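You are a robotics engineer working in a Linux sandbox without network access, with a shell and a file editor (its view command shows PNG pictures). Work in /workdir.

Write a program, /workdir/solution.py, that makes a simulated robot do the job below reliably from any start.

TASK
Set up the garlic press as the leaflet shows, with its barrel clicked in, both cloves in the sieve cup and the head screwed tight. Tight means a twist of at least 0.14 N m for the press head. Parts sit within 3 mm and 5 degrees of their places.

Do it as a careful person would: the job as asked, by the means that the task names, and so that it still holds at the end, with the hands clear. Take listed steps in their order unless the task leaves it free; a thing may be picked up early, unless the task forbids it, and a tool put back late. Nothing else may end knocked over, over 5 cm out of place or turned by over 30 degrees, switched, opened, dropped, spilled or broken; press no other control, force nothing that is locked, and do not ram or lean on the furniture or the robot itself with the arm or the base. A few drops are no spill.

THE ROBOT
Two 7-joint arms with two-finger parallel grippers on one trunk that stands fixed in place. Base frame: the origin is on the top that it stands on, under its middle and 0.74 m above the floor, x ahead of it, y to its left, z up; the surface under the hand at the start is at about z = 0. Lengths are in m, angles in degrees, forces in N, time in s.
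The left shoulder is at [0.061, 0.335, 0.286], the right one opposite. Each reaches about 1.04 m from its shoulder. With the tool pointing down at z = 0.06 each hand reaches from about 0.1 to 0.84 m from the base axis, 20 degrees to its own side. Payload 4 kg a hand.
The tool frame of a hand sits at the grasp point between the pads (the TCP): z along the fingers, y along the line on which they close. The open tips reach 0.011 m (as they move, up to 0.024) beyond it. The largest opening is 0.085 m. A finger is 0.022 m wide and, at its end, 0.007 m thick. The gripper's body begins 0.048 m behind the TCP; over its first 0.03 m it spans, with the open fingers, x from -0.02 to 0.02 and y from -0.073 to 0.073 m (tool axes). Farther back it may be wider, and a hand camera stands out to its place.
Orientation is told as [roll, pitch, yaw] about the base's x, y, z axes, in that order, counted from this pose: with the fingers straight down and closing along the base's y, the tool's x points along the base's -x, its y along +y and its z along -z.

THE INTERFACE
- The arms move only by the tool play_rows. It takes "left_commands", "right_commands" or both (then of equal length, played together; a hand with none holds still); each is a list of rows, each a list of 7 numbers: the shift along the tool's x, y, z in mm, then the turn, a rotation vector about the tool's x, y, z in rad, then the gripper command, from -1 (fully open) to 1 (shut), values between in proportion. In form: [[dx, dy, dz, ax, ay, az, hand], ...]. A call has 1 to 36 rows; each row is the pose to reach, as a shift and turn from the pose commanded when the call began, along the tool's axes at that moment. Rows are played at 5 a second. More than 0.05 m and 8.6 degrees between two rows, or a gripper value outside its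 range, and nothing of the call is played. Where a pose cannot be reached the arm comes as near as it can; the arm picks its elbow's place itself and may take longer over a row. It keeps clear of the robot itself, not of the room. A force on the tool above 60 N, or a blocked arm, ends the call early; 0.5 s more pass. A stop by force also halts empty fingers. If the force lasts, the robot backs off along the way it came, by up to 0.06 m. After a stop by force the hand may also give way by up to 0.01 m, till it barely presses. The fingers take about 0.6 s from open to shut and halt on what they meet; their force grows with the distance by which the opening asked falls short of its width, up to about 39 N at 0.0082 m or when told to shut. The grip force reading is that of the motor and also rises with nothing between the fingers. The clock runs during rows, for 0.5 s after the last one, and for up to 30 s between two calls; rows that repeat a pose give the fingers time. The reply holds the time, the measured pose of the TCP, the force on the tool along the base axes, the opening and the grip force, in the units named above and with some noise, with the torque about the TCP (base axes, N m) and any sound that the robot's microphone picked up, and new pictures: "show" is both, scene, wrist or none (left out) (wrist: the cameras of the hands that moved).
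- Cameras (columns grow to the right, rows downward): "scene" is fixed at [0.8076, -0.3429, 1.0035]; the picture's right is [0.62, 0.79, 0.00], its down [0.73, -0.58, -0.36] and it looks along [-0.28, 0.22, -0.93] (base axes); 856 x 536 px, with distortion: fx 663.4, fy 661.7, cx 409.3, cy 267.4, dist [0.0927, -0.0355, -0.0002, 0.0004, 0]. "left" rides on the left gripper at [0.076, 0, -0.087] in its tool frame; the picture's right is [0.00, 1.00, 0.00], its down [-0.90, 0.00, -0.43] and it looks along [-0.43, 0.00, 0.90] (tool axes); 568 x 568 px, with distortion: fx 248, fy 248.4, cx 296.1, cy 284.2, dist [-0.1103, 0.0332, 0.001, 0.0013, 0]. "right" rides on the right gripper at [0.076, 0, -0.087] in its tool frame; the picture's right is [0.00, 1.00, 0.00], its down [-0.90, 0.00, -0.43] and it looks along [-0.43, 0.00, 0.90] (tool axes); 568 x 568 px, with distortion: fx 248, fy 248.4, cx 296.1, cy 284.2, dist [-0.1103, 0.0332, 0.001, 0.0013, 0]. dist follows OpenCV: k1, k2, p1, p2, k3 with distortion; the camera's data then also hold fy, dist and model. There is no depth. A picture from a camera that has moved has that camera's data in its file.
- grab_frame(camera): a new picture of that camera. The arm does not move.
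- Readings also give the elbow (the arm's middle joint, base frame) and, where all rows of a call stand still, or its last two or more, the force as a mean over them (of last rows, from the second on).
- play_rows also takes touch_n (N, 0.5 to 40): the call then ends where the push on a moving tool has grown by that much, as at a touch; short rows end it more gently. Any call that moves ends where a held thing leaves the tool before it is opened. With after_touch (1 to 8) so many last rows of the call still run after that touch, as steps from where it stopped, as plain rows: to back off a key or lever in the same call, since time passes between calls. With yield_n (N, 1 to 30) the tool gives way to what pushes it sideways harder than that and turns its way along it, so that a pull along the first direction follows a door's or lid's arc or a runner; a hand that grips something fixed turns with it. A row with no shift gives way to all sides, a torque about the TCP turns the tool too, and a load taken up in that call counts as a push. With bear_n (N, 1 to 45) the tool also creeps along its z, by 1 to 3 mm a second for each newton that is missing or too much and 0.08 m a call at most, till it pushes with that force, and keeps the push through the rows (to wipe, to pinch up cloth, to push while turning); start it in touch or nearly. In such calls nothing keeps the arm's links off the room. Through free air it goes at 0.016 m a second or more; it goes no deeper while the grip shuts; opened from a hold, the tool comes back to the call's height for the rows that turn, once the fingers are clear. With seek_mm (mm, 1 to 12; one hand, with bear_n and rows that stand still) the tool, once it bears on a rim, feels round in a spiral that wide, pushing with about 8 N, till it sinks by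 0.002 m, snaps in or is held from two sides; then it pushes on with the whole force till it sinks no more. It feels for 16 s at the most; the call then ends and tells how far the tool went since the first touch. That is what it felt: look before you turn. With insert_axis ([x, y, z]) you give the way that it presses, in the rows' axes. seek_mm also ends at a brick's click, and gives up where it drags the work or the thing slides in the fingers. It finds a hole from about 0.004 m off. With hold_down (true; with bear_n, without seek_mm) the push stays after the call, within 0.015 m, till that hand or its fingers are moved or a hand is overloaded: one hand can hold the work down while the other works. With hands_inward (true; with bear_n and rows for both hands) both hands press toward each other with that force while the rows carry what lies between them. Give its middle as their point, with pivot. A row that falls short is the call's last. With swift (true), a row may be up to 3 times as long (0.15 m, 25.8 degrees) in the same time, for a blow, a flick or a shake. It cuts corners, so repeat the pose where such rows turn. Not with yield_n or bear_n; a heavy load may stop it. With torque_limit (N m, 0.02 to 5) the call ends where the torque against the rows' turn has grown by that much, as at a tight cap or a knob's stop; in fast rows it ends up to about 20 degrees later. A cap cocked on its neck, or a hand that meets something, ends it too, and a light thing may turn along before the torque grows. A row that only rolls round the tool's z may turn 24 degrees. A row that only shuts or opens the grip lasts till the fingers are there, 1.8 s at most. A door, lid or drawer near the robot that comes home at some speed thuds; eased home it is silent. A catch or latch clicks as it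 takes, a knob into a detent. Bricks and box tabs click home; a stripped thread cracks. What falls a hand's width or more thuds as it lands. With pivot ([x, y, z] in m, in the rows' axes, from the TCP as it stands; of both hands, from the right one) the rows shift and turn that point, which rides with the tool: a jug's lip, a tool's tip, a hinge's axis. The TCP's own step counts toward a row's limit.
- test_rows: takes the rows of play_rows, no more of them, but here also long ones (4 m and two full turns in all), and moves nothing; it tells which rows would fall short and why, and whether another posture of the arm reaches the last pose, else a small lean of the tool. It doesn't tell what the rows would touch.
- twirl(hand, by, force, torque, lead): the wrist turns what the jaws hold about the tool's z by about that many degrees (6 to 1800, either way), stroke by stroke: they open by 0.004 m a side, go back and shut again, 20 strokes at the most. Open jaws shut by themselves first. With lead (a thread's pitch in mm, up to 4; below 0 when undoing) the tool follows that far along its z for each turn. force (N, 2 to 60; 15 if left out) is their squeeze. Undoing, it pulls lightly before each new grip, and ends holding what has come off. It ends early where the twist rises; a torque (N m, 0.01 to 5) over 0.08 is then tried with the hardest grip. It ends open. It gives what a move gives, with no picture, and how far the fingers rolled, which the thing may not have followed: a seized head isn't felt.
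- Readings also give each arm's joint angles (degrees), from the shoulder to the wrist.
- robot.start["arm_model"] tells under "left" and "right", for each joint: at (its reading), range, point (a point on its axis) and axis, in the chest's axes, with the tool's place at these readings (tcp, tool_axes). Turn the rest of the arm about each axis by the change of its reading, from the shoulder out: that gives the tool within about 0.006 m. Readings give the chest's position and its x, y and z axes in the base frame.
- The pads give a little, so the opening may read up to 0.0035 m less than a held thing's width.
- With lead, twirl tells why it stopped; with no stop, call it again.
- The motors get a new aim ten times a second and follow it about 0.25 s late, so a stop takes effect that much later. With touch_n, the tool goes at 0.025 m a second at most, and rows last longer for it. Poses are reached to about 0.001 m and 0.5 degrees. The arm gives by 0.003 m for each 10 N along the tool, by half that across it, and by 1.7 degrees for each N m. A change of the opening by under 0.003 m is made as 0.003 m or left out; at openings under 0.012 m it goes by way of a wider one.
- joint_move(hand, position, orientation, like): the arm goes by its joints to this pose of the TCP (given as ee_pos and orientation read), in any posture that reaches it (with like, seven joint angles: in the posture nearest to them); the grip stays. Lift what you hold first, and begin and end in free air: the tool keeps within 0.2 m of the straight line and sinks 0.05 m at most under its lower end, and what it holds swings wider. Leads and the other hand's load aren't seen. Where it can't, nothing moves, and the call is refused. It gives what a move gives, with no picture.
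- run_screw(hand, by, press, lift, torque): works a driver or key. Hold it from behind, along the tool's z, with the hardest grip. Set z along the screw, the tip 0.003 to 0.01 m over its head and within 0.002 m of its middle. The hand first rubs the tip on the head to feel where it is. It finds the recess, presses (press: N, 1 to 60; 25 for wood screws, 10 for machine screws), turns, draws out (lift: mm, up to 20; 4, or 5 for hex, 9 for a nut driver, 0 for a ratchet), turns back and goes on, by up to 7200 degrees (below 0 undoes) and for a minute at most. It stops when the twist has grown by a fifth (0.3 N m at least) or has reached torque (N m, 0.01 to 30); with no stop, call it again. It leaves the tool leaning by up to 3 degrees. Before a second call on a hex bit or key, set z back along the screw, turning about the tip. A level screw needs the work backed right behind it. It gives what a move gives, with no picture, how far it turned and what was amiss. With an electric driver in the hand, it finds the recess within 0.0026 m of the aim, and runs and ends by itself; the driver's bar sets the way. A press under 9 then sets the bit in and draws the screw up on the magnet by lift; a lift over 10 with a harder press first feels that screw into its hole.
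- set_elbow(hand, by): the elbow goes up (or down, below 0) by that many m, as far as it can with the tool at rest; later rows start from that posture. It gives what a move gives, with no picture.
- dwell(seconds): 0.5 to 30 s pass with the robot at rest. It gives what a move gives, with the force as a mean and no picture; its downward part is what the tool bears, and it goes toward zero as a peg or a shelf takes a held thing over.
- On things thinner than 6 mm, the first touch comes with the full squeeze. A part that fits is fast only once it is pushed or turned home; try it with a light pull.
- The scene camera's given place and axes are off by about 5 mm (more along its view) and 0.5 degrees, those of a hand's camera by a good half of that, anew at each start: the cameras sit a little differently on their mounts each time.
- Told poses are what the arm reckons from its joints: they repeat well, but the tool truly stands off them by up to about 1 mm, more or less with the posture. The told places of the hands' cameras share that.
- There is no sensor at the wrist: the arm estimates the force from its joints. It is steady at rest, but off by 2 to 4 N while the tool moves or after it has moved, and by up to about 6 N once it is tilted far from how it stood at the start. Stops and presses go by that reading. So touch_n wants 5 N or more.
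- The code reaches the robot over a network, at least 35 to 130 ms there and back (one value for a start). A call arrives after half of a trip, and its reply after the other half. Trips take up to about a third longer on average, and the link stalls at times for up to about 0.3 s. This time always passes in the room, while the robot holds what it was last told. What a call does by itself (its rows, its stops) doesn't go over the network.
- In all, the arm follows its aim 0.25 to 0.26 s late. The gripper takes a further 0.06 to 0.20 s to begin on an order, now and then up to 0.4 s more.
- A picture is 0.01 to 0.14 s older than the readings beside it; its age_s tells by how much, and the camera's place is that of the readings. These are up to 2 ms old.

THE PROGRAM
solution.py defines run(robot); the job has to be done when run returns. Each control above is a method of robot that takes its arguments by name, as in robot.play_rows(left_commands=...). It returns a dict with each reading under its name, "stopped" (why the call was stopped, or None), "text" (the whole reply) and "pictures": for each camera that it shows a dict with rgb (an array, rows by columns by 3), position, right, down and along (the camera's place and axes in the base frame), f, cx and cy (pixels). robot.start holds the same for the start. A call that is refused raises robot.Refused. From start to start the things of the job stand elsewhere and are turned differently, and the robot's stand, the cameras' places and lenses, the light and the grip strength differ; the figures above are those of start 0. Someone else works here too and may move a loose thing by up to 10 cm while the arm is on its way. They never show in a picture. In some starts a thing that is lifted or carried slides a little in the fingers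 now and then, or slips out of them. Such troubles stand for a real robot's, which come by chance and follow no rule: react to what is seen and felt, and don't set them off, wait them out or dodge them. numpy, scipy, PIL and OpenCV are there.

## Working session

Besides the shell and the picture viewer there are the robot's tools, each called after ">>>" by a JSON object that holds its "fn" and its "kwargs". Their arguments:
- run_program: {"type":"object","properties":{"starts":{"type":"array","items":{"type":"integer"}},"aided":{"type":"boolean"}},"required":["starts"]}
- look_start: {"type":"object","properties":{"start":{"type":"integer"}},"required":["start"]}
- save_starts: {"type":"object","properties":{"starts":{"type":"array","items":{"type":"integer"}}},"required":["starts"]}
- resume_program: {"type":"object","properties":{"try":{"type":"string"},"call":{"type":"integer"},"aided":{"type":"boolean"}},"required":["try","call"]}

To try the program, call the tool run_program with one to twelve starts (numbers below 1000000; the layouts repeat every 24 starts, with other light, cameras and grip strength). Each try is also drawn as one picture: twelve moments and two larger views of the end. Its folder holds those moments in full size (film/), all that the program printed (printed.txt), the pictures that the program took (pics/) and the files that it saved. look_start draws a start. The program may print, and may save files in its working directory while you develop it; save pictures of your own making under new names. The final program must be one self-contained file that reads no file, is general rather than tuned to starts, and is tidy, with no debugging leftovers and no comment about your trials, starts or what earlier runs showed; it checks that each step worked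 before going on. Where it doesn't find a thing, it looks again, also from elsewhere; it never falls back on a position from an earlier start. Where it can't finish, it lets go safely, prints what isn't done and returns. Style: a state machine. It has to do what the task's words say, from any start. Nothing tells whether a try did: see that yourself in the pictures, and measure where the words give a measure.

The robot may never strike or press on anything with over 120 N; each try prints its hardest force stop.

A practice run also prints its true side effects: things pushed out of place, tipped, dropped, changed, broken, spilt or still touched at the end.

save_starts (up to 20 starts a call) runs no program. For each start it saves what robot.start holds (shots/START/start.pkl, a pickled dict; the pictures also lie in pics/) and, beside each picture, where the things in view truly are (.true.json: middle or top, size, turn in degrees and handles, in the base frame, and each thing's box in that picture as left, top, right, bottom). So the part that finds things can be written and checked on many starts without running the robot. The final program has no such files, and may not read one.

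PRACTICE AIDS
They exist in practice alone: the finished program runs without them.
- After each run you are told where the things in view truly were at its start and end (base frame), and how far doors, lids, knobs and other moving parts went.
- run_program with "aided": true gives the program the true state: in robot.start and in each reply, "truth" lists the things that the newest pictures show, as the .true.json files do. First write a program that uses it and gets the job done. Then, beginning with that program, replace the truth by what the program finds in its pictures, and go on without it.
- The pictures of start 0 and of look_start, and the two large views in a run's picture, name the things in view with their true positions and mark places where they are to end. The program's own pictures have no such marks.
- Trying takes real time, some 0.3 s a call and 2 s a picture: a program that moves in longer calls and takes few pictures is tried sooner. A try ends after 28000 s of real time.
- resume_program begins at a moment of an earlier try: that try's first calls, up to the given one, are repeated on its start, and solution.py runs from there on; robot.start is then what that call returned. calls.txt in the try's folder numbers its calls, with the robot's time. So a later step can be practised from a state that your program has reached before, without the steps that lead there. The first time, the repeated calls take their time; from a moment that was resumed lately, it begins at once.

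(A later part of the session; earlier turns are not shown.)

```bash
cd /workdir; cat src/e_vision.py src/f_eyes.py
```

```text
# ----------------------------------------------------------------------------
# Pictures
# ----------------------------------------------------------------------------

def camera_pose(picture):
    axes = np.transpose([picture["right"], picture["down"], picture["along"]])
    return pose(Rotation.from_matrix(axes).as_matrix(), picture["position"])


def ramp(x, none, full):
    return np.clip((x - none) / (full - none), 0, 1)


def sample(image, pixels):
    """The image's values at pixels of any array shape."""
    flat = pixels.reshape(-1, pixels.shape[-2], 2).astype(np.float32)
    values = cv2.remap(image, flat, None, cv2.INTER_LINEAR, borderMode=cv2.BORDER_REPLICATE)
    return values.reshape(pixels.shape[:-1] + image.shape[2:])


class View:
    """A picture with its camera's place and lens, and with its colours told from the table's."""

    CELL = 4
    FAINT = 0.03

    def __init__(self, picture, T, screens):
        self.T, self.screens = T, []
        self.error = 0.0        # how far (m) a place seen 1 m away may be off
        self.focal = np.array([picture["f"], picture.get("fy", picture["f"])])
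        self.centre = np.array([picture["cx"], picture["cy"]])
        self.bend = np.array(picture.get("dist", np.zeros(5)), float)
        self.rgb = picture["rgb"].astype(np.float32)
        self.size = np.array(self.rgb.shape[1::-1])
        cells = np.stack(np.meshgrid(*(np.arange(0, n, self.CELL) + 1.5 for n in self.size)), -1)
        self.spots = self.ground(cells.reshape(-1, 2)).reshape(cells.shape[:2] + (3,))
        self.free = np.ones(cells.shape[:2], bool)
        for screen in screens:
            self.screen(*screen)
        red, green, blue = np.log(cv2.GaussianBlur(self.rgb, (0, 0), 1.0) + 8).transpose(2, 0, 1)
        tone = np.dstack([(red + green + blue) / 3, red - green, green - blue])
        light, warm, yellow = (tone - self.table_tone(tone[1::self.CELL, 1::self.CELL])).transpose(2, 0, 1)
        green = ramp(warm, -0.07, -0.14) * ramp(yellow - warm, -0.02, 0.06) * ramp(light, -0.1, -0.3)
        brass = ramp(yellow, 0.25, 0.45) * ramp(warm, 0.04, 0.12)
        olive = ramp(yellow, 0.04, 0.1) * ramp(warm, 0.03, -0.01) * (1 - green)
        pale = ramp(yellow, -0.04, -0.09) * ramp(warm, -0.2, -0.13) * (1 - green)
        self.tints = {"green": green, "brass": brass, "pale": pale, "steel": pale,
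                      "olive": olive, "garlic": olive * ramp(light, -0.9, -0.6)}
        red, green, blue = np.log(cv2.GaussianBlur(self.rgb, (0, 0), 0.7) + 30).transpose(2, 0, 1)
        self.detail = np.dstack([(red + green + blue) / 3, red - green, green - blue])
        self.table = ramp(np.hypot(warm, yellow), 0.12, 0.06) * ramp(light, -1.2, -0.8)

    def screen(self, *screen):
        """Take note of something that stands before the table."""
        self.screens.append(screen)
        self.free[self.free] = ~hidden(self.spots[self.free], self.T[:3, 3], [screen])

    def table_tone(self, tone):
        """The commonest colour of what lies flat before the robot."""
        ahead = np.all(np.abs(self.spots[..., :2] - (0.45, 0)) < (0.5, 0.4), -1)
        tones = tone[self.free & ahead] if np.sum(self.free & ahead) > 200 else tone.reshape(-1, 3)
        tones = tones[(tones[:, 1] > -0.03) & (tones[:, 2] > 0)]
        return np.median(tones, 0)

    def project(self, points, T=None):
        T = self.T if T is None else T
        local = (points - T[:3, 3]) @ T[:3, :3]
        x, y = np.moveaxis(local[..., :2] / np.maximum(local[..., 2:], 1e-4), -1, 0)
        k1, k2, p1, p2, k3 = self.bend
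        r = np.minimum(x * x + y * y, 6)
        radial = 1 + r * (k1 + r * (k2 + r * k3))
        return self.centre + self.focal * np.stack([x * radial + 2 * p1 * x * y + p2 * (r + 2 * x * x),
                                                    y * radial + 2 * p2 * x * y + p1 * (r + 2 * y * y)], -1)

    def ground(self, pixels, height=0.0):
        """Where the rays of pixels meet a level plane."""
        flat = cv2.undistortPointsIter(((pixels - self.centre) / self.focal)[:, None], np.eye(3), self.bend,
                                       None, None, (cv2.TERM_CRITERIA_COUNT, 15, 0))[:, 0]
        rays = unit(np.c_[flat, np.ones(len(flat))]) @ self.T[:3, :3].T
        return self.T[:3, 3] + rays * (self.T[2, 3] - height) / np.maximum(-rays[:, 2:], 0.05)

    def frames(self, pixels, border=3):
        return np.all((pixels > border) & (pixels < self.size - 1 - border), -1)

    def open_at(self, pixels):
        """Which pixels lie in the picture and show the table or something on it."""
        cells = np.clip(pixels // self.CELL, 0, np.array(self.free.shape[::-1]) - 1).astype(int)
        return self.frames(pixels) & self.free[cells[..., 1], cells[..., 0]]

    def scale(self, point):
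        """Pixels for each metre at a point."""
        return self.focal[0] / np.linalg.norm(point - self.T[:3, 3])

    def across(self, points, directions, T=None):
        """The pixels of edge points and the edges' normals there."""
        pixels = self.project(points, T)
        return pixels, unit(self.project(points + 0.0005 * directions, T) - pixels)[:, ::-1] * [-1, 1]

    def nearest_edges(self, pixels, normals, reach):
        """For each pixel, how far along its normal the likeliest edge lies, and how clear (0 to 1) it is."""
        steps = np.arange(-reach - 1, reach + 1.1, 0.5)
        line = pixels[:, None] + steps[:, None] * normals[:, None]
        beside = 1.2 * normals[:, None, ::-1] * [-1, 1]
        values = sum(sample(self.detail, line + k * beside) for k in (-1, 0, 1)) / 3
        slope = np.linalg.norm(values[:, 2:] - values[:, :-2], axis=2)
        before, here, after = slope[:, :-2], slope[:, 1:-1], slope[:, 2:]
        clear = here ** 2 / (here ** 2 + self.FAINT ** 2) * ((here >= before) & (here > after))
        best = np.arange(len(pixels)), np.argmax(clear * here ** 0.25 * np.exp(-(steps[2:-2] / reach) ** 2), 1)
        between_steps = 0.25 * (after - before)[best] / np.maximum((2 * here - before - after)[best], 1e-6)
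        return steps[2:-2][best[1]] + np.clip(between_steps, -0.25, 0.25), clear[best]

    @lru_cache(8)
    def grain(self, blur):
        """The edges at a coarseness: their clearness times the cosine and sine of twice their angle."""
        smooth = cv2.GaussianBlur(self.detail, (0, 0), blur / 2)
        dx, dy = (cv2.Sobel(smooth, -1, *order, scale=max(1, blur / 2) / 8) for order in ((1, 0), (0, 1)))
        doubled = np.dstack([dx * dx - dy * dy, 2 * dx * dy]).reshape(*dx.shape[:2], 2, -1).sum(3)
        return doubled / (np.linalg.norm(doubled, axis=2, keepdims=True) + (1.5 * self.FAINT) ** 2)


# ----------------------------------------------------------------------------
# Measuring and finding things
# ----------------------------------------------------------------------------

Fit = namedtuple("Fit", "T match seen merit")
ON_TABLE = np.array([0.02, 0.02, 0, 0, 0, 0.3])
CAMERA_PLAY = np.array([0.0004, 0.0004, 0.0004, 0.001, 0.001, 0.001])


def outline(view, parts, T, screens=()):
    """The edges of rigidly joined parts, given as (shape, pose), that a view shows: points and
    directions in the frame T, and what share of the edges facing the camera they are."""
    eye = apply(inv(T), view.T[None, :3, 3])[0]
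    spacing = max(3 / view.scale(T[:3, 3]), parts[0][0].radius / 40)
    lines = []
    for number, (shape, at) in enumerate(parts):
        points, directions = shape.edges(apply(inv(at), eye[None])[0], spacing)
        points = apply(at, points)
        seen = ~hidden(points, eye, [(*part, 0.0) for part in parts[:number] + parts[number + 1:]])
        lines.append((points[seen], directions[seen] @ at[:3, :3].T))
    points, directions = (np.vstack(column) for column in zip(*lines))
    placed = apply(T, points)
    seen = view.frames(view.project(placed)) & ~hidden(placed, view.T[:3, 3], [*view.screens, *screens])
    return points[seen], directions[seen], seen.mean(), spacing


def fit(views, parts, T, spread=ON_TABLE, about=None, screens=(), reach=8, play=CAMERA_PLAY):
    """Move the pose T till the parts' edges lie on those in the views. `spread` says how far
    it may go along and about the axes of the frame `about`; `play` says the same of the
    camera on its mount. Returns the fit and the camera's correction."""
    about = shift(*apply(T, parts[0][0].middle[None])[0]) if about is None else about
    limits = np.r_[spread, play]
    unknown = np.flatnonzero(limits)
    x = np.zeros(12)

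    def placed(x):
        return about @ twist(x[:6]) @ inv(about) @ T

    slack = max(0.8, 0.0005 * views[0].scale(about[:3, 3]))
    for round_, reach in enumerate(np.maximum(reach * np.array([1, 1, 0.7, 0.45, 0, 0, 0]), slack * np.array([3, 3, 3, 3, 3, 2.5, 2]))):
        if round_ % 3 == 0:
            lines = [outline(view, parts, placed(x), screens) for view in views]
            if min(len(line[0]) for line in lines) < 6:
                return Fit(T, 0.0, 0.0, 0.0), np.eye(4)
        nudged = [x + 1e-5 * np.eye(12)[i] for i in unknown]
        slopes, misses, clear = [], [], []
        for view, (points, directions, _, _) in zip(views, lines):
            now = placed(x)
            pixels, normals = view.across(apply(now, points), directions @ now[:3, :3].T, view.T @ twist(x[6:]))
            moved = np.array([view.project(apply(placed(y), points), view.T @ twist(y[6:])) for y in nudged])
            slopes.append(np.sum((moved - pixels) * normals, 2).T / 1e-5 * limits[unknown])
            for column, values in zip((misses, clear), view.nearest_edges(pixels, normals, reach)):
                column.append(values)
        slopes, misses, clear = (np.concatenate(column) for column in (slopes, misses, clear))
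        step, off = np.zeros(len(unknown)), x[unknown] / limits[unknown]
        for _ in range(4):
            weights = clear / (1 + ((misses - slopes @ step) / (0.35 * reach)) ** 2) ** 2 / reach ** 2
            step = np.linalg.solve((slopes.T * weights) @ slopes + np.eye(len(unknown)), slopes.T @ (weights * misses) - off)
        x[unknown] += step * limits[unknown]
    support = clear * ramp(np.abs(misses), 2 * slack, slack)
    merit = np.sum(support - 0.35) * lines[0][3] / parts[0][0].radius
    return Fit(placed(x), support.mean(), min(line[2] for line in lines), merit), twist(x[6:])


def seeds(view, shape, tint, area, height, count):
    """The places in an area that look most like a patch of this tint and size on the table."""
    cell = max(0.002, shape.radius / 8)
    xs, ys = (np.arange(low, high, cell) for low, high in zip(*area))
    height += np.min(shape.high - shape.low) * (0.95 if tint == "steel" else 0.5)
    grid = np.stack(np.meshgrid(xs, ys, [height]), -1)[:, :, 0]
    pixels = view.project(grid)
    free = view.open_at(pixels) & ((grid - view.T[:3, 3]) @ view.T[:3, 2] > 0.02)
    inside, width = sample(view.tints[tint], pixels) * free, shape.radius / cell
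    promise = cv2.GaussianBlur(inside, (0, 0), 0.4 * width) - 1.2 * cv2.GaussianBlur(inside, (0, 0), 1.3 * width)
    promise *= cv2.GaussianBlur(sample(view.table, pixels) * free + 0.15, (0, 0), 1.3 * width)
    peaks = (promise > 0.015) & (promise >= cv2.dilate(promise, np.ones((int(width) + 1,) * 2)))
    return grid[peaks][np.argsort(-promise[peaks])[:count]]


@lru_cache(None)
def painted(shape):
    """Points on the shape where it has its main tint, and the normals there."""
    points = Shape(shape.solids[0]).skin(shape.radius / 10)
    points = points[shape.distance(points) > -0.0008]
    points = points[np.random.default_rng(0).permutation(len(points))[:240]]
    return points + 0.0005 * shape.normals(points), shape.normals(points)


def likeness(view, shape, T, shifts=np.zeros((1, 3)), screens=()):
    """For each shift of a pose, how well (0 to 1) the shape's tint is seen on it and not round it."""
    tint, eye = view.tints[shape.solids[0].tint], apply(inv(T), view.T[None, :3, 3])[0]
    points, normals = painted(shape)
    shown = ~shape.hides(points, eye, -0.0002) & ~hidden(apply(T, points), view.T[:3, 3], screens)
    if shape.solids[0].tint == "steel":     # an outer face that mirrors the table has the table's colour
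        rays = unit(points - eye)
        mirrored = rays - 2 * np.sum(rays * normals, 1, keepdims=True) * normals
        shown &= (mirrored @ T[2, :3] > 0.1) | (np.sum(points[:, :2] * normals[:, :2], 1) < -0.005)
    corners, ways = apply(T, shape.points), ring(1.0, 24)
    outermost = corners[np.argmax(view.project(corners) @ ways.T, 0)]
    around = view.project(outermost + shifts[:, None]) + ways * (2 + 0.1 * shape.radius * view.scale(T[:3, 3]))
    spill = np.mean(sample(tint, around) * view.open_at(around), 1)
    if not shown.any():
        return 0 * spill
    pixels = view.project(apply(T, points[shown]) + shifts[:, None])
    free = view.open_at(pixels)
    return np.sum(sample(tint, pixels) * free, 1) / np.maximum(free.sum(1), 0.3 * shown.sum()) * (1 - spill)


def recognise(view, kind, place, height, screens, upset):
    """The best fit of a thing of this kind that rests near a place. `upset` says how
    likely (0 to 1) it is to rest in another way than the usual one."""
    shape = SHAPES[kind]
    step = max(shape.radius / 14, 1.2 / view.scale(place))
    offsets = step * np.arange(-round(0.6 * shape.radius / step), round(0.6 * shape.radius / step) + 1)
    shifts = np.stack(np.meshgrid(offsets, offsets, [0]), -1).reshape(-1, 3)
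    grain = view.grain(round(1.5 * step * view.scale(place)))
    guesses = []
    for (R, period), prior in zip(RESTS[kind], (1, upset, upset, upset)):
        tries = []
        for yaw in np.arange(0, max(period, 1), 10 if shape.radius > 0.06 else 15):
            T = shape.resting(turn(2, yaw) @ R, place, height)
            points, directions = shape.edges(apply(inv(T), view.T[None, :3, 3])[0], 2 * step)
            points = apply(T, points)
            x, y = view.across(points, directions @ T[:3, :3].T)[1].T
            pixels = view.project(points + shifts[:, None])
            free = view.open_at(pixels)
            along = np.sum(sample(grain, pixels) * np.c_[x * x - y * y, 2 * x * y], 2)
            score = np.sum(along * free, 1) / np.maximum(free.sum(1), 0.6 * len(points))
            score *= 0.1 + likeness(view, shape, T, shifts)
            tries.append((prior * score.max(), prior, shift(*shifts[score.argmax()]) @ T))
        guesses += sorted(tries, key=lambda t: -t[0])[:2]
    best = Fit(None, 0.0, 0.0, 0.0)
    for score, prior, T in guesses:
        if score > 0.6 * max(guess[0] for guess in guesses):
            found = fit([view], [(shape, FLAT)], T, screens=screens, reach=max(3, 2 * step * view.scale(place)))[0]
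            found = found._replace(merit=prior * found.match * likeness(view, shape, found.T, screens=screens)[0])
            best = max(best, found, key=lambda f: f.merit)
    return best


def find_leaflet(view, area):
    """The fit of the leaflet: white paper with a green panel at its lower right, and no white round it."""
    shape = SHAPES["leaflet"]
    paper = [(x, z) for x in (-195, -70, 65, 198) for z in (15, 100, 190, 270)]
    panel = [(x, z) for x in (95, 172) for z in (22, 45, 68)]
    around = [(x, z) for x in (-235, 235) for z in (40, 150, 260)] + [(x, z) for x in (-140, 0, 140) for z in (-25, 330)]
    marks = apply(shape.solids[0].at, np.insert(np.array(paper + panel + around) / 1000, 1, 0, 1))
    groups = np.split(np.arange(len(marks)), np.cumsum([len(paper), len(panel)]))
    signs = [cv2.blur(view.tints["pale"], (5, 5)), cv2.blur(view.tints["green"], (5, 5)), 1 - view.tints["pale"]]

    def best_of(places, yaws):
        tries = []
        for yaw in yaws:
            pixels = view.project(apply(turn(2, yaw), marks) + places[:, None])
            free = view.open_at(pixels)
            score = unit(view.T[:3, 3] - places) @ (turn(2, yaw) @ shape.solids[0].at)[:3, 1] < -0.2
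            for sign, group in zip(signs, groups):
                known = free[:, group]
                score = score * (np.sum(sample(sign, pixels[:, group]) * known, 1) + 0.4) / (known.sum(1) + 2)
            tries.append((score.max(), yaw, places[score.argmax()]))
        return max(tries, key=lambda t: t[0])

    def grid(low, high, step):
        return np.stack(np.meshgrid(*(np.arange(a, b, step) for a, b in zip(low, high)), [0]), -1).reshape(-1, 3)

    _, yaw, place = best_of(grid(*area, 0.02), np.arange(0, 360, 10))
    score, yaw, place = best_of(grid(place[:2] - 0.03, place[:2] + 0.03, 0.005), yaw + np.arange(-10, 11, 2))
    found = fit([view], [(shape, FLAT)], shift(*place) @ turn(2, yaw), reach=0.02 * view.scale(place))[0]
    return found._replace(merit=score)


class Eyes:
    """Takes pictures and keeps the room's record of the things up to date."""

    AREA = np.array([(-0.1, -0.62), (1.08, 0.6)])
    IN_HAND = np.array([0.002, 0, 0.003, 0, 0.04, 0])
    TWISTED = np.array([0, 0, 0, 0, 0, 0.2])
    SEATED = np.array([0.002, 0.002, 0.002, 0.02, 0.02, 0.03])
    MOUNT_PLAY = np.array([0.004, 0.004, 0.004, 0.01, 0.01, 0.01])

    def __init__(self, robot, room):
        self.robot, self.room = robot, room

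    def look(self, arm=None):
        """A new view from an arm's camera, or from the scene camera."""
        camera = arm.side if arm else "scene"
        picture = self.robot.grab_frame(camera=camera)["pictures"][camera]
        view = View(picture, arm.T @ arm.mount if arm else camera_pose(picture), self.room.screens(arm))
        view.error = (0.004 if arm.calibrated else 0.03) if arm else 0.02
        return view

    def in_front(self, thing):
        """What may hide a thing."""
        return [(t.shape, t.T, min(t.doubt, 0.003)) for t in self.room.known((thing,))
                if not t.lost and t.kind not in ("leaflet", "saucer") and not (t.seated and thing.kind == "stand")]

    def note(self, view, thing, T):
        """Take over a pose, unless the record holds a better one that agrees with it."""
        way = view.T[:3, 3] - T[:3, 3]
        doubt = view.error * np.linalg.norm(way) / max(unit(way)[2], 0.3)
        if thing.lost or doubt < 1.5 * thing.doubt or gap(thing.T, T)[0] > 2 * doubt + 0.002:
            self.room.put(thing, T, doubt)

    def follow(self, view, thing):
        """Look for a thing where the record has it. True: it is there. False: it is gone.
        None: this view can't tell."""
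        scale = view.scale(thing.middle())
        reach = np.clip(scale * (thing.doubt + 0.003) + view.error * view.focal[0], 4, 20)
        if not view.open_at(view.project(thing.middle()[None]))[0] and thing.shape.radius < 0.05:
            return None
        parts = self.room.parts(thing)
        found = fit([view], parts, thing.T, screens=self.in_front(thing), reach=reach)[0]
        if found.seen < 0.4 or scale * thing.shape.radius < 8:
            return None
        if found.match < 0.4 or likeness(view, thing.shape, found.T, screens=self.in_front(thing))[0] < 0.1:
            return False if found.seen > 0.7 else None
        self.note(view, thing, found.T)
        return True

    def search(self, view, wanted, least=0.6):
        """Look all over a view for lost things. The best fits claim their places first."""
        things = self.room.things
        if things["leaflet"] in wanted:
            found = find_leaflet(view, self.AREA)
            if found.merit > 0.33 and found.match > 0.45 and found.seen > 0.4:
                self.note(view, things["leaflet"], found.T)
                view.screen(things["leaflet"].shape, found.T, 0.01)
        for kinds in (("stand", "yoke", "saucer"), ("catch cup", "sieve cup", "barrel", "head"), ("clove",)):
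            finds = []
            for kind in {thing.kind for thing in wanted} & set(kinds):
                shape = SHAPES[kind]
                for height, area in self.room.supports(kind, self.AREA):
                    for place in seeds(view, shape, shape.solids[0].tint, area, height, 4):
                        if self.room.rests_at(kind, place, height):
                            finds.append((recognise(view, kind, place, height, (), 1.0), kind))
            for found, kind in sorted(finds, key=lambda find: -find[0].merit):
                thing = next((t for t in wanted if t.kind == kind and t.lost), None)
                if thing and found.match > least and found.seen > 0.45 and self.room.has_room(thing, found.T):
                    self.note(view, thing, found.T)

    def update(self, view, wanted=None):
        """Check all things against a view, and look for those that have gone and for the wanted one.
        Returns the things that the view shows."""
        loose = self.room.loose()
        seen = {t: self.follow(view, t) for t in loose if not t.lost and t.kind != "leaflet"}
        missing = [t for t in loose if seen.get(t) is False or t is wanted and t.lost]
        for thing in missing:
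            thing.lost = True
        self.search(view, missing)
        return [t for t in loose if seen.get(t) or t in missing and not t.lost]

    def in_hand(self, view, arm, twisted=False):
        """See whether the held thing has moved between the pads, and if so how: it may have
        slid down and tipped or, while it is being `twisted`, have stayed behind them."""
        thing = arm.load
        if thing.kind == "clove":
            return
        if twisted:
            guesses, spread = arm.T @ turn(2, [0, -8, -16, -24]) @ arm.hold, self.TWISTED
        else:
            guesses, spread = [raised(thing.T, -drop) for drop in (0, 0.004, 0.009)], self.IN_HAND
            guesses += [*(arm.T @ turn(1, [-10, 10]) @ arm.hold)]
        parts, screens = [(thing.shape, FLAT)], self.in_front(thing)
        found = max((fit([view], parts, T, spread, arm.T, screens, 6)[0] for T in guesses), key=lambda f: f.merit)
        unmoved = fit([view], parts, thing.T, np.zeros(6), arm.T, screens, 0)[0]
        if max(found.match, unmoved.match) < 0.45:
            raise Trouble(f"the {thing.name} isn't seen in the fingers")
        if twisted or unmoved.merit < 0.7 * found.merit:
            arm.hold, thing.T = inv(arm.T) @ found.T, found.T

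    def calibrate(self, arm, views):
        """Work out how the camera sits on its mount, from views of the stand."""
        stand = self.room.things["stand"]
        found, correction = fit(views, self.room.parts(stand), stand.T, reach=14, play=self.MOUNT_PLAY)
        if found.match < 0.55:
            raise Trouble("the views of the stand don't agree")
        arm.mount, arm.calibrated = arm.mount @ correction, True
        self.room.put(stand, found.T, 0.001)
        for view in views:
            view.T, view.error = view.T @ correction, 0.004
            self.update(view)

    def garlic(self, view):
        """The share of the sieve cup's mouth through which garlic is seen."""
        mouth = np.c_[np.vstack([ring(r / 1000, 4 * r) for r in range(1, 18, 2)]), np.full(324, 0.044)]
        return sample(view.tints["olive"], view.project(apply(self.room.things["sieve cup"].T, mouth))).mean()

    def measure(self, view, part):
        """The pose of a part that should be seated, or None if it isn't seen there."""
        found = fit([view], [(part.shape, FLAT)], part.T, self.SEATED, screens=self.in_front(part), reach=6)[0]
        return found.T if found.match > 0.5 else None
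```

```bash
cd /workdir; cat src/g_plans.py
```

```text
# ----------------------------------------------------------------------------
# Grips, and plans to take a part to its seat
# ----------------------------------------------------------------------------

# For each part, the height of its origin over the table: where it first meets the press,
# where the fingers let it go, and where it ends.
Seat = namedtuple("Seat", "entry release home spins")
ANY_SPIN, BOTH_WAYS = np.arange(0, 360, 15), np.array([0, 180])
SEATS = {"catch cup": Seat(0.021, 0.015, 0.015, ANY_SPIN), "yoke": Seat(0.093, 0.075, 0.075, BOTH_WAYS),
         "barrel": Seat(0.080, 0.058, 0.058, ANY_SPIN), "sieve cup": Seat(0.116, 0.088, 0.061, ANY_SPIN),
         "clove": Seat(0.123, 0.122, 0.070, ANY_SPIN), "head": Seat(0.116, 0.109, 0.105, BOTH_WAYS)}

# `at` is the tool's pose in the part's frame, good under each of the `spins` about the part's z.
Grip = namedtuple("Grip", "at width opening spins seats cost")


def make_grip(kind, tip, tilt, width, spins, seats, cost=0.0, spare=16, turned=FLAT):
    """A grip with the middle of the fingertips at `tip` (mm), leaning about the closing line."""
    at = backed(shift(*np.array(tip) / 1000) @ turned @ turn(1, tilt) @ TOOL_DOWN, finger_reach(width / 1000))
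    opening = min(width + spare, 85)
    points = np.vstack([hand_points(round(width + 3))] + [hand_points(round(opening)) - back * UP for back in (0, 0.015)])
    clear = distances(SHAPES[kind], FLAT, apply(turn(2, spins) @ at, points)).min(1) > 0.0002
    return Grip(at, width / 1000, opening / 1000, np.array(spins)[clear], seats, cost + 0.5 * bool(tilt) + (tilt / 90) ** 2)


def round_grips(kind, width, level, tilts, seats_up_to=-1, cost=0.0):
    """Grips across a round part; the pads reach down (from below: up) to the level."""
    for tilt in tilts:
        sine = math.sin(math.radians(tilt))
        tip = (-8 * sine, 0, level + 11 * abs(sine) * (1 if abs(tilt) <= 90 else -1))
        yield make_grip(kind, tip, tilt, width, ANY_SPIN, abs(tilt) <= seats_up_to, cost)


@lru_cache(None)
def grips(kind):
    above, below = np.arange(-90, 91, 15), np.r_[105:181:15, -165:-104:15]
    if kind == "catch cup":
        found = [*round_grips(kind, 53, 13, above, 30), *round_grips(kind, 53, 28, below)]
    elif kind == "sieve cup":
        found = [*round_grips(kind, 40, 30, above, 45), *round_grips(kind, 40, 20, below)]
    elif kind == "barrel":
        found = [*round_grips(kind, 46.6, 27.5, above, 0), *round_grips(kind, 58, 35, below)]
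    elif kind == "head":
        found = [make_grip(kind, (0, 0, 4.8), 0, 54, BOTH_WAYS, True),
                 *round_grips(kind, 25.2, 16.5, (45, 60, 75, 90, -60, -75, -90)),
                 *round_grips(kind, 54, 17, below, cost=0.5), *round_grips(kind, 54, -3, (75, 90, -75, -90), cost=0.5)]
    elif kind == "yoke":
        found = []
        for tilt in range(-60, 61, 15):
            sine, cosine = math.sin(math.radians(tilt)), math.cos(math.radians(tilt))
            along, level = -11 * np.sign(tilt) * cosine, -3.5 + 11 * abs(sine)
            found.append(make_grip(kind, (along, 0, level), tilt, 72, BOTH_WAYS, abs(tilt) <= 30))
            for end in (1, -1):
                found.append(make_grip(kind, (54 * end + along, 0, level), tilt, 32, BOTH_WAYS, abs(tilt) <= 15, 1.5))
                found.append(make_grip(kind, (48 * end, along / 2, level), tilt, 52, BOTH_WAYS, False, 1.7, turned=turn(2, 90)))
    else:
        found = [make_grip(kind, (-3, 0, level + 6 * abs(math.sin(math.radians(tilt)))), tilt, 14.5, BOTH_WAYS, True,
                           cost + (abs(about) + abs(roll)) / 20, 9, turn(2, about) @ turn(0, roll))
                 for level, cost in ((-5, 0.0), (-3, 1.0), (-1, 2.5)) for tilt in (0, 15, -15, 30, -30)
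                 for about, roll in ((0, 0), (20, 0), (-20, 0), (0, 20), (0, -20), (0, 35), (0, -35))]
    return [grip for grip in found if len(grip.spins)]


def jaw_points(grip):
    """Points on the gripper both open and closed on the part."""
    closed = tool_points(grip.width)
    return np.vstack([tool_points(grip.opening), closed[closed[:, 2] > 0.005]])


def over_table(shape, grip, side):
    """Whether the hand keeps off the table when the part rests on it with its axis at that lean."""
    tool = shape.resting(turn(1, side), (0, 0)) @ grip.at
    return lean(tool) > 95 and apply(tool, jaw_points(grip))[:, 2].min() > 0.0005


def upright_leans(kind):
    """The leans at which a part may be let go and then stands upright."""
    return (0, -15, 15, -30, 30) if kind == "head" else (0,)


def seating_grips(kind):
    return [grip for grip in grips(kind) if grip.seats]


@lru_cache(None)
def standing_grips(kind):
    """The grips with which a part can be stood on the table."""
    return [grip for grip in grips(kind) if any(over_table(SHAPES[kind], grip, side) for side in upright_leans(kind))]


def settled(shape, T):
    """How a part ends up that is let go on the table at a pose: from a small lean it tips upright."""
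    R = pose(T[:3, :3])
    if lean(R) < 45:
        R = twist(np.r_[0, 0, 0, math.radians(lean(R)) * unit(np.cross(R[:3, 2], UP))]) @ R
    return shape.resting(R, apply(T, shape.middle[None])[0])


# `hold` is the part's pose in the tool frame; `target` is where the part is to be put.
Pick = namedtuple("Pick", "cost arm grip hold hover")
Place = namedtuple("Place", "cost target hover seats")


class Planner:
    """Chooses an arm and a grip, and where to put a part down if it needs another grip."""

    APPROACH = 0.09
    LIFT = 0.035

    def __init__(self, room):
        self.room = room
        self.failed = []        # tool poses of picks that went wrong

    def picks(self, arm, part, allowed):
        """For each grip the best way for an arm to take the part with it, the best first."""
        room, tools, costs, used, served = self.room, [], [], [], set()
        for grip in allowed:
            poses = part.T @ turn(2, grip.spins) @ grip.at
            poses = poses[(lean(poses) > 95) & (np.abs(poses[:, 2, 1]) < 0.72)]
            gaps = room.tool_gaps(poses, jaw_points(grip), (part,)) if len(poses) else np.zeros(0)
            for T, clearance in zip(poses[gaps > 0.0005], gaps[gaps > 0.0005]):
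                tools.append(T)
                used.append(grip)
                costs.append(grip.cost + ((180 - lean(T)) / 60) ** 2 + 6 * T[2, 1] ** 2 + max(0, 1 - clearance / 0.008)
                             + sum(1.5 for F in self.failed if np.abs(F - T).max() < 0.05))
        for cost, number, q in room.postures(arm, np.array(tools), arm.q, np.array(costs), (part,)) if tools else ():
            T, grip = tools[number], used[number]
            if id(grip) in served:
                continue
            way = arm.chain.follow(q, backed(T, self.APPROACH))
            if (room.is_clear(arm, way, tool_points(grip.opening), 0.0, (part,))
                    and room.is_clear(arm, arm.chain.follow(q, raised(T, self.LIFT)), tool_points(grip.width), 0.0, (part,))):
                served.add(id(grip))
                yield Pick(cost, arm, grip, inv(T) @ part.T, way[-1])

    def places(self, part, pick, targets, costs, rise, seats):
        """Those of the targets that the arm can lower the held part to from `rise` above, the best first."""
        room, arm, grip, tools = self.room, pick.arm, pick.grip, targets @ inv(pick.hold)
        gaps = room.tool_gaps(tools, jaw_points(grip), (part,))
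        good = np.flatnonzero(gaps > 0.0003)
        costs = costs + np.maximum(0, 1 - gaps / 0.008) + 0.5 * (tools[:, 2, 0] < -0.3)
        for cost, number, q in room.postures(arm, tools[good], pick.hover, costs[good], (part,)) if len(good) else ():
            T = tools[good[number]]
            way = arm.chain.follow(q, raised(T, rise))
            if (room.is_clear(arm, way, tool_points(grip.width), 0.0, (part,))
                    and room.is_clear(arm, arm.chain.follow(q, backed(T, 0.06)), tool_points(grip.opening), 0.0, (part,))
                    and (not seats or part.kind not in ("barrel", "head") or self.can_spin(arm, part, q))):
                yield Place(cost, targets[good[number]], way[-1], seats)

    def can_spin(self, arm, part, q):
        """Whether the wrist is free to turn as far as this part needs."""
        T, points = arm.chain.forward(q[None])[0][0], tool_points(WIDE)
        turns = (q[6] + 150, q[6] - 110) if part.kind == "head" else (math.copysign(70, q[6]),)
        return all(self.room.is_clear(arm, arm.chain.follow(q, *(T @ turn(2, np.linspace(0, by, 5)))),
                                      points[points[:, 2] < 0], 0.0, (part,)) for by in turns)

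    def at_seat(self, part, pick):
        seat = SEATS[part.kind]
        targets = self.room.things["stand"].T @ shift(z=seat.release) @ turn(2, seat.spins)
        rise = max(seat.entry, 0.09) + 0.025 - seat.release
        return next(self.places(part, pick, targets, np.zeros(len(targets)), rise, True), None)

    def on_table(self, part, pick, attitudes, then=None):
        """A free spot to put the part down at in one of the attitudes, given with their costs,
        and where it can be taken again with one of the grips `then`."""
        spots = self.room.free_spots(part)
        for R, extra in attitudes if spots else ():
            poses = np.array([part.shape.resting(turn(2, yaw) @ R, spot) for spot, _ in spots for yaw in ANY_SPIN])
            costs = np.repeat([cost + extra for _, cost in spots], len(ANY_SPIN))
            for place in islice(self.places(part, pick, poses, costs, self.LIFT, False), 0, 40, 4):
                if then is None or self.can_take(part, settled(part.shape, place.target), then):
                    return place
        return None

    def can_take(self, part, T, allowed):
        """Whether an arm could take the part with one of these grips if it were at T."""
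        now, part.T = part.T, T
        possible = any(next(self.picks(arm, part, allowed), None) for arm in self.room.arms)
        part.T = now
        return possible

    def leaning(self, part, pick, sides):
        """The attitudes, with their costs, in which the held part leans that far about the closing line."""
        closing = turn(2, 90 - heading(inv(pick.hold)[:3, 1]))
        return [(turn(1, side) @ closing, abs(side) / 10) for side in sides if over_table(part.shape, pick.grip, side)]

    def upright(self, part, pick):
        return self.on_table(part, pick, self.leaning(part, pick, upright_leans(part.kind)), seating_grips(part.kind))

    def lying(self, part, pick):
        side = lean(RESTS[part.kind][1][0])
        attitudes = [(pose(part.T[:3, :3]), 0.0)] if 45 < lean(part.T) < 135 else self.leaning(part, pick, (side, -side))
        return self.on_table(part, pick, attitudes, standing_grips(part.kind))

    def outlook(self, arm, point, distance, unlike=()):
        """A posture in which the arm's camera sees a point from about that far and from well
        above, with the hand turned unlike in the given poses; and its cost."""
        room, points = self.room, tool_points(arm.opening)
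        turns = np.array([turn(2, yaw) @ turn(1, pitch) @ TOOL_DOWN
                          for yaw in ANY_SPIN for pitch in (-10, 5, -25, 20, -40, 35, 50, 65)])
        sight = turn(1, -12)[:3, 2]
        tools = np.vstack([shift(*point) @ turns @ shift(*(-far * sight - arm.mount[:3, 3]))
                           for far in (distance, distance + 0.06)])
        eyes = (tools @ arm.mount)[:, :3, 3]
        costs = 8 * (1 - unit(eyes - point)[:, 2]) + np.repeat([0, 1], len(turns))
        for T in unlike:
            costs += 6 * np.maximum(0, tools[:, :3, 1] @ T[:3, 1])
        screens = [(shape, T, 0.03) for shape, T, _ in room.screens()[:-2]]
        good = np.flatnonzero(room.tool_gaps(tools, points) > 0.025)
        for cost, number, q in room.postures(arm, tools[good], arm.q, costs[good]):
            if not hidden(point[None], eyes[good[number]], screens)[0]:
                return cost, q
        return np.inf, None

    def plan(self, part, extra):
        """The pick and the place: at the seat if that can be done, else upright on a handy spot,
        else lying there. `extra` is each arm's added cost."""
        steps = [(self.at_seat, seating_grips(part.kind)), (self.upright, standing_grips(part.kind))]
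        if lean(part.T) > 45:
            steps.append((self.lying, grips(part.kind)))
        for place_for, allowed in steps:
            best = (np.inf, None, None)
            for arm in sorted(self.room.arms, key=extra.get):
                for pick in islice(self.picks(arm, part, allowed), 8):
                    if pick.cost + extra[arm] + 0.5 > best[0]:
                        break
                    place = place_for(part, pick)
                    if place and pick.cost + place.cost + extra[arm] < best[0]:
                        best = pick.cost + place.cost + extra[arm], pick, place
            if best[1]:
                return best[1:]
        raise Trouble(f"no way to take the {part.name}")
```

```bash
cd /workdir; cat src/h_job.py
```

```text
# ----------------------------------------------------------------------------
# The job
# ----------------------------------------------------------------------------

State = Enum("State", "SURVEY NEXT SEARCH INSPECT PLAN APPROACH GRASP CARRY SET_DOWN FIT FASTEN RELEASE CHECK RECOVER FINISH DONE")

ORDER = ("catch cup", "yoke", "barrel", "sieve cup", "first clove", "second clove", "head")


class Job:
    """Takes the parts to the stand in the leaflet's order. Each state's method returns the next state."""

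    PATIENCE = 14       # troubles and changes of grip with one part before it is given up
    THREAD = 720        # degrees from where the head's thread takes to where it is home

    def __init__(self, robot):
        self.robot = robot
        self.arms = [Arm(robot, side, self.listen) for side in ("left", "right")]
        self.room = Room(self.arms)
        self.eyes, self.planner = Eyes(robot, self.room), Planner(self.room)
        self.things, self.stand = self.room.things, self.room.things["stand"]
        self.arm = None         # the arm that is out; the other is parked
        self.part = self.pick = self.place = None
        self.clicked = self.tight = False
        self.turned = 0.0       # how far the head has been screwed on
        self.garlic = 0.0       # how much of it was last seen in the sieve cup
        self.troubles, self.last_trouble = Counter(), None

    def run(self, state=State.SURVEY):
        while state is not State.DONE:
            try:
                state = getattr(self, state.name.lower())()
            except Trouble as trouble:
                self.last_trouble = trouble
                self.troubles[self.part] += 1
                if isinstance(trouble, Dropped):
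                    self.arm.load = None
                    self.room.put(self.part, self.part.shape.resting(pose(self.part.T[:3, :3]), self.part.middle()), 0.01)
                    self.part.lost = True
                if state is State.FINISH:
                    break
                state = State.RECOVER if self.troubles[self.part] <= self.PATIENCE else State.FINISH
        self.report()

    def listen(self, text):
        for line in text.splitlines():
            if "heard" in line and ("snap" in line or "pop" in line):
                self.clicked = line.rfind("snap") > line.rfind("pop")

    def report(self):
        left = [f"the {name} is not in place" for name in ORDER if not self.things[name].seated]
        left += ["the barrel is not clicked in"] * (not self.clicked) + ["the head is not tight"] * (not self.tight)
        print(f"Not done: {'; '.join(left)}. Last trouble: {self.last_trouble}" if left else "The garlic press is set up.")

    # -- getting about and looking ---------------------------------------------

    def use(self, arm):
        """Bring an arm out (None: neither), with the other one parked."""
        if self.arm and self.arm is not arm:
            self.room.park(self.arm)
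        self.arm = arm

    def switching(self):
        """What it costs to go on with each arm."""
        return {arm: 1.0 * (arm is not self.arm) + 1.5 * (not arm.calibrated) for arm in self.arms}

    def look_at(self, point, distance, arms=None, unlike=()):
        """Bring a hand's camera over a point and take a view."""
        choices = [(*self.planner.outlook(arm, point, distance, unlike), arm) for arm in arms or self.arms]
        _, q, arm = min(choices, key=lambda choice: choice[0] + self.switching()[choice[2]])
        if q is None:
            raise Trouble("no camera can be brought there")
        self.use(arm)
        self.room.travel(arm, q)
        return self.eyes.look(arm)

    def calibrate(self, arm):
        """Look at the stand from four sides, to learn how the arm's camera sits."""
        views, poses = [], []
        for distance in (0.3, 0.2, 0.26, 0.2):
            views.append(self.look_at(self.stand.T[:3, 3], distance, [arm], poses))
            poses.append(arm.T)
            if len(views) == 1 and self.stand not in self.eyes.update(views[0]):
                raise Trouble("the stand isn't where it was")
        self.eyes.calibrate(arm, views)

    def outlooks(self, thing):
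        """Views in which to look for a thing: from where the cameras are, then from all over the table."""
        if self.arm:
            yield self.eyes.look(self.arm)
        self.use(None)
        yield self.eyes.look()
        last = self.stand.middle() if thing.T is None and self.stand.T is not None else \
            np.array([0.3, 0, 0]) if thing.T is None else thing.middle()
        places = [np.array([x, y, 0]) for x in (0.1, 0.35, 0.6, 0.85) for y in (-0.35, -0.1, 0.15, 0.35)]
        places.sort(key=lambda place: np.linalg.norm(place - last))
        for place in [last * [1, 1, 0]] + places:
            try:
                yield self.look_at(place, 0.36)
            except Trouble:
                continue

    # -- states ----------------------------------------------------------------

    def survey(self):
        """Raise and park both arms, and see where things are."""
        for arm in self.arms:
            arm.move(raised(arm.T, max(0.0, 0.36 - arm.T[2, 3])), pace=0.03)
        self.eyes.search(self.eyes.look(), [self.things["leaflet"]])
        for arm in self.arms:
            self.room.park(arm)
        self.eyes.search(self.eyes.look(), [thing for thing in self.things.values() if thing.lost])
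        return State.NEXT

    def next(self):
        self.part = next((self.things[name] for name in ORDER if not self.things[name].seated), None)
        if self.part is None:
            return State.FINISH
        if any(thing.lost for thing in (self.things["leaflet"], self.stand, self.part)):
            return State.SEARCH
        return State.INSPECT if self.part.doubt > 0.004 else State.PLAN

    def search(self):
        thing = next(thing for thing in (self.things["leaflet"], self.stand, self.part) if thing.lost)
        for view in self.outlooks(thing):
            self.eyes.update(view)
            self.eyes.search(view, [t for t in self.room.loose() if t.lost])
            if not thing.lost:
                return State.NEXT
        self.troubles[self.part] += self.PATIENCE // 3
        raise Trouble(f"the {thing.name} wasn't found")

    def inspect(self):
        """Have a closer look at the part and at what stands round it."""
        point = self.part.middle()
        costs = {arm: self.planner.outlook(arm, point, 0.24)[0] + extra for arm, extra in self.switching().items()}
        arm = min(costs, key=costs.get)
        if not arm.calibrated:
            self.calibrate(arm)
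        elif self.part not in self.eyes.update(self.look_at(point, 0.24, [arm])):
            self.part.lost = True
            raise Trouble(f"the {self.part.name} isn't where it was")
        return State.NEXT

    def plan(self):
        self.pick, self.place = self.planner.plan(self.part, self.switching())
        if not self.pick.arm.calibrated:
            self.calibrate(self.pick.arm)
            return State.NEXT
        self.use(self.pick.arm)
        return State.APPROACH

    def approach(self):
        """Close in on the part, looking again till it is seen to stay where it is."""
        arm, part, pick = self.arm, self.part, self.pick
        planned = part.T
        self.room.travel(arm, pick.hover)
        arm.jaws(pick.grip.opening)
        for back in (Planner.APPROACH, 0.04, 0.04, 0.04):
            before = part.T
            arm.move(backed(part.T @ inv(pick.hold), back))
            if part not in self.eyes.update(self.eyes.look(arm)):
                raise Trouble(f"the {part.name} isn't seen before the hand")
            distance, angle = gap(planned, part.T)
            way = between(arm.T, part.T @ inv(pick.hold), 5)
            if distance > 0.012 or angle > 12 or self.room.tool_gaps(way, tool_points(pick.grip.opening), (part,)).min() < -0.001:
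                raise Trouble(f"the {part.name} or a neighbour has moved")
            if back < Planner.APPROACH and gap(before, part.T)[0] < 0.0015:
                return State.GRASP
        raise Trouble(f"the {part.name} doesn't stay put")

    def grasp(self):
        arm, part, grip = self.arm, self.part, self.pick.grip
        target = part.T @ inv(self.pick.hold)
        self.planner.failed.append(target)
        arm.move(backed(target, 0.028))
        if arm.move(target, touch_n=9) and gap(arm.T, target)[0] > 0.002:
            raise Trouble(f"the fingers met something before they reached the {part.name}")
        if part.kind == "clove":
            self.pinch()
        else:
            arm.jaws(0.0)
            if abs(arm.opening - grip.width + 0.0005) > 0.003:
                raise Trouble(f"the fingers didn't close on the {part.name} as they should")
        self.planner.failed.pop()
        off = untwist(inv(arm.T) @ target)
        arm.load, arm.hold = part, twist(off * [1, 0, 1, 0, 1, 0]) @ self.pick.hold
        arm.move(raised(arm.T, Planner.LIFT), pace=0.012)
        return State.CARRY

    def pinch(self):
        """Take a clove with the least squeeze that holds it."""
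        arm = self.arm
        for opening in (0.0138, 0.012, 0.0104):
            arm.jaws(opening)
            if arm.squeeze > 1.2:
                return
            arm.jaws(opening + 0.004)
        raise Trouble("there is no clove between the fingers")

    def carry(self):
        self.room.travel(self.arm, self.place.hover)
        return State.FIT if self.place.seats else State.SET_DOWN

    def set_down(self):
        """Put the part on the table, to take it again with a better grip."""
        arm, part = self.arm, self.part
        view = self.eyes.look(arm)
        self.eyes.in_hand(view, arm)
        self.eyes.update(view)
        target = part.shape.resting(pose(self.place.target[:3, :3]), apply(self.place.target, part.shape.middle[None])[0])
        arm.move(raised(target, 0.012) @ inv(arm.hold))
        arm.move(raised(target, -0.002) @ inv(arm.hold), pace=0.004, touch_n=6)
        return State.RELEASE

    def fit(self):
        {"barrel": self.fit_barrel, "clove": self.line_up}.get(self.part.kind, self.fit_plain)()
        self.part.seated = True
        return State.FASTEN

    def fasten(self):
        if self.part.kind == "head" and not self.tight:
            self.screw()
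        if self.part.kind in ("barrel", "head"):
            self.press_home()
        return State.RELEASE

    def release(self):
        arm, part = self.arm, self.part
        arm.load = None
        arm.jaws(self.pick.grip.opening)
        arm.move(backed(arm.T, 0.06))
        if self.place.seats:
            return State.CHECK
        self.troubles[part] += 1
        self.room.put(part, settled(part.shape, part.T), 0.008)
        self.eyes.update(self.eyes.look(arm))
        return State.NEXT

    def check(self):
        """See that the part sits where it should."""
        part = self.part
        home = self.seat(SEATS[part.kind].home)
        self.room.put(part, home, 0.0)
        part.seated = True
        self.arm.jaws(WIDE)
        view = self.look_at(home[:3, 3], 0.19, [self.arm])
        self.eyes.update(view)
        if part.kind == "clove":
            before, self.garlic = self.garlic, self.eyes.garlic(view)
            part.seated = self.garlic > before + 0.04
            part.lost = not part.seated
        else:
            home, found = part.T, self.eyes.measure(view, part)
            part.lost = found is None
            part.seated = not part.lost and gap(home, found)[0] < 0.003 and lean(inv(home) @ found) < 4
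            if not part.lost:
                part.T = shift(*(found - home)[:2, 3]) @ home if part.seated else found
        if not part.seated:
            raise Trouble(f"the {part.name} doesn't sit where it should")
        return State.NEXT

    def recover(self):
        """After a trouble: put down what is held, or back off with empty fingers."""
        arm = self.arm
        if arm is None:
            return State.NEXT if self.part else State.SURVEY
        if arm.load and self.part.seated:
            return State.RELEASE
        if arm.load:
            arm.move(raised(arm.T, 0.03))
            pick = self.pick._replace(hold=arm.hold, hover=arm.q)
            self.place = self.planner.upright(self.part, pick) or self.planner.lying(self.part, pick)
            if self.place is None:
                raise Trouble(f"there is no room to put the {self.part.name} down")
            return State.CARRY
        if arm.opening > arm.asked + 0.003:
            arm.jaws(arm.opening + 0.012)
        for _ in range(3):
            if self.room.tool_gaps(arm.T[None], tool_points(arm.opening))[0] < 0.04:
                arm.move(backed(arm.T, 0.03))
        arm.jaws(WIDE)
        return State.NEXT

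    def finish(self):
        """Leave the hands empty and clear."""
        arm = self.arm
        if arm and arm.load:
            arm.move(raised(arm.T, -apply(arm.load.T, arm.load.shape.points)[:, 2].min()), touch_n=6)
            arm.load = None
            arm.jaws(self.pick.grip.opening)
            arm.move(backed(arm.T, 0.06))
        self.use(None)
        return State.DONE

    # -- putting the parts in ----------------------------------------------------

    def seat(self, height):
        """The part's pose at a height on the axis of what takes it, turned about as it is now."""
        below = {"barrel": "yoke", "sieve cup": "barrel", "clove": "barrel", "head": "barrel"}.get(self.part.kind, "stand")
        base = self.things[below]
        top = apply(inv(self.stand.T) @ base.T, base.shape.high[None] * UP)[0]
        spin = heading((inv(self.stand.T) @ self.part.T)[:3, 0])
        spin -= wrap(spin, 180) if self.part.kind == "yoke" or self.part.kind == "head" and not self.part.seated else 0
        return self.stand.T @ shift(top[0], top[1], height) @ turn(2, spin)

    def line_up(self):
        """Bring the held part down to just over its seat, going by pictures of both."""
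        arm, seat = self.arm, SEATS[self.part.kind]
        for rise in (0.014, 0.004):
            view = self.eyes.look(arm)
            self.eyes.in_hand(view, arm)
            if self.stand not in self.eyes.update(view):
                raise Trouble("the stand isn't seen under the hand")
            arm.move(self.seat(seat.entry + rise) @ inv(arm.hold), pace=0.01)

    def height(self):
        return (inv(self.stand.T) @ self.part.T)[2, 3]

    def lower(self, height, force):
        """Lower the held part till it is at a height or meets that force. Returns its height."""
        self.arm.move(self.seat(height) @ inv(self.arm.hold), pace=0.004, touch_n=force)
        return self.height()

    def enter(self, aim, enough):
        """Lower the held part into its seat toward a height, till it gets at least as low as `enough`."""
        arm = self.arm
        for attempt in range(3):
            self.line_up()
            if self.lower(aim, 8) < enough:
                return
            if attempt:
                arm.stay(2, bear_n=10, seek_mm=3, insert_axis=(-arm.T[2, :3]).tolist())
                if self.lower(aim, 8) < enough:
                    return
            arm.move(raised(arm.T, SEATS[self.part.kind].entry + 0.025 - self.height()))
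        raise Trouble(f"the {self.part.name} won't go in")

    def fit_plain(self):
        seat = SEATS[self.part.kind]
        self.enter(seat.release - 0.002 * (seat.release - seat.home < 0.005), seat.release + 0.003)

    def spin(self, degrees, pace=8.0, **feel):
        """Turn the hand clockwise about the part's axis. Returns the angle that it went."""
        arm, before = self.arm, self.arm.T
        axis = shift(*self.part.T[:3, 3]) @ turn(2, heading(self.part.T[:3, 0]))
        tool = inv(arm.hold) if arm.load else inv(axis) @ arm.T
        way = axis @ turn(2, -np.linspace(0, degrees, 1 + math.ceil(abs(degrees) / pace))[1:]) @ tool
        arm.play([*way, way[-1]], **feel)
        return degrees / 2 + wrap(heading(before[:3, 0]) - heading(arm.T[:3, 0]) - degrees / 2)

    def fit_barrel(self):
        """Turn the barrel on the yoke, pressing lightly, till its hexagon drops in."""
        arm, shoulder = self.arm, 0.070
        self.enter(shoulder - 0.007, shoulder + 0.004)
        step = math.copysign(11, arm.q[6])
        for aside in [(0, 0), *ring(0.001, 5)]:
            for _ in range(6):
                if self.height() < shoulder - 0.004:
                    self.lower(SEATS["barrel"].home, 15)
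                    return
                self.spin(step, pace=1.5, bear_n=7)
            step = -step
            arm.move(shift(*aside, 0.003) @ self.seat(shoulder) @ inv(arm.hold))
        raise Trouble("the barrel's hexagon doesn't drop in")

    def press_home(self):
        """Press down, ever harder, till the barrel is heard to click."""
        arm = self.arm
        for force in (32, 45):
            if not self.clicked:
                arm.stay(6, bear_n=force)
        if not self.clicked:
            arm.move(raised(arm.T, -0.015), pace=0.002, touch_n=40)
        if not self.clicked:
            raise Trouble("the barrel doesn't click in")

    def screw(self):
        """Screw the head down. Toward the thread's end it goes by short strokes, till its
        handle is seen to stay behind the fingers as they slip round it."""
        arm, handle = self.arm, heading(self.arm.hold[:3, 0])
        while abs(wrap(heading(arm.hold[:3, 0]) - handle, 180)) < 7:
            if self.turned > 2 * self.THREAD:
                raise Trouble("the head's thread doesn't take")
            stroke = max(18, self.THREAD - 60 - self.turned)
            if arm.q[6] < (-55 if stroke > 40 else -115):
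                self.regrip()
            self.turned += self.spin(min(stroke, arm.q[6] + 135, 180), bear_n=8, torque_limit=0.6)
            self.eyes.in_hand(self.eyes.look(arm), arm, twisted=True)
        self.tight = self.height() < SEATS["head"].home + 0.002
        if not self.tight:
            raise Trouble("the head jams on its thread")

    def regrip(self):
        """Let go of the head, turn the wrist back over its handle by half a turn and take it again."""
        arm = self.arm
        arm.load, height = None, arm.T[2, 3]
        arm.jaws(WIDE)
        arm.move(raised(arm.T, 0.018))
        self.spin(-180)
        arm.move(raised(arm.T, height - arm.T[2, 3]), touch_n=9)
        arm.jaws(0.0)
        arm.load, arm.hold = self.part, inv(arm.T) @ self.part.T


def run(robot):
    Job(robot).run()
```

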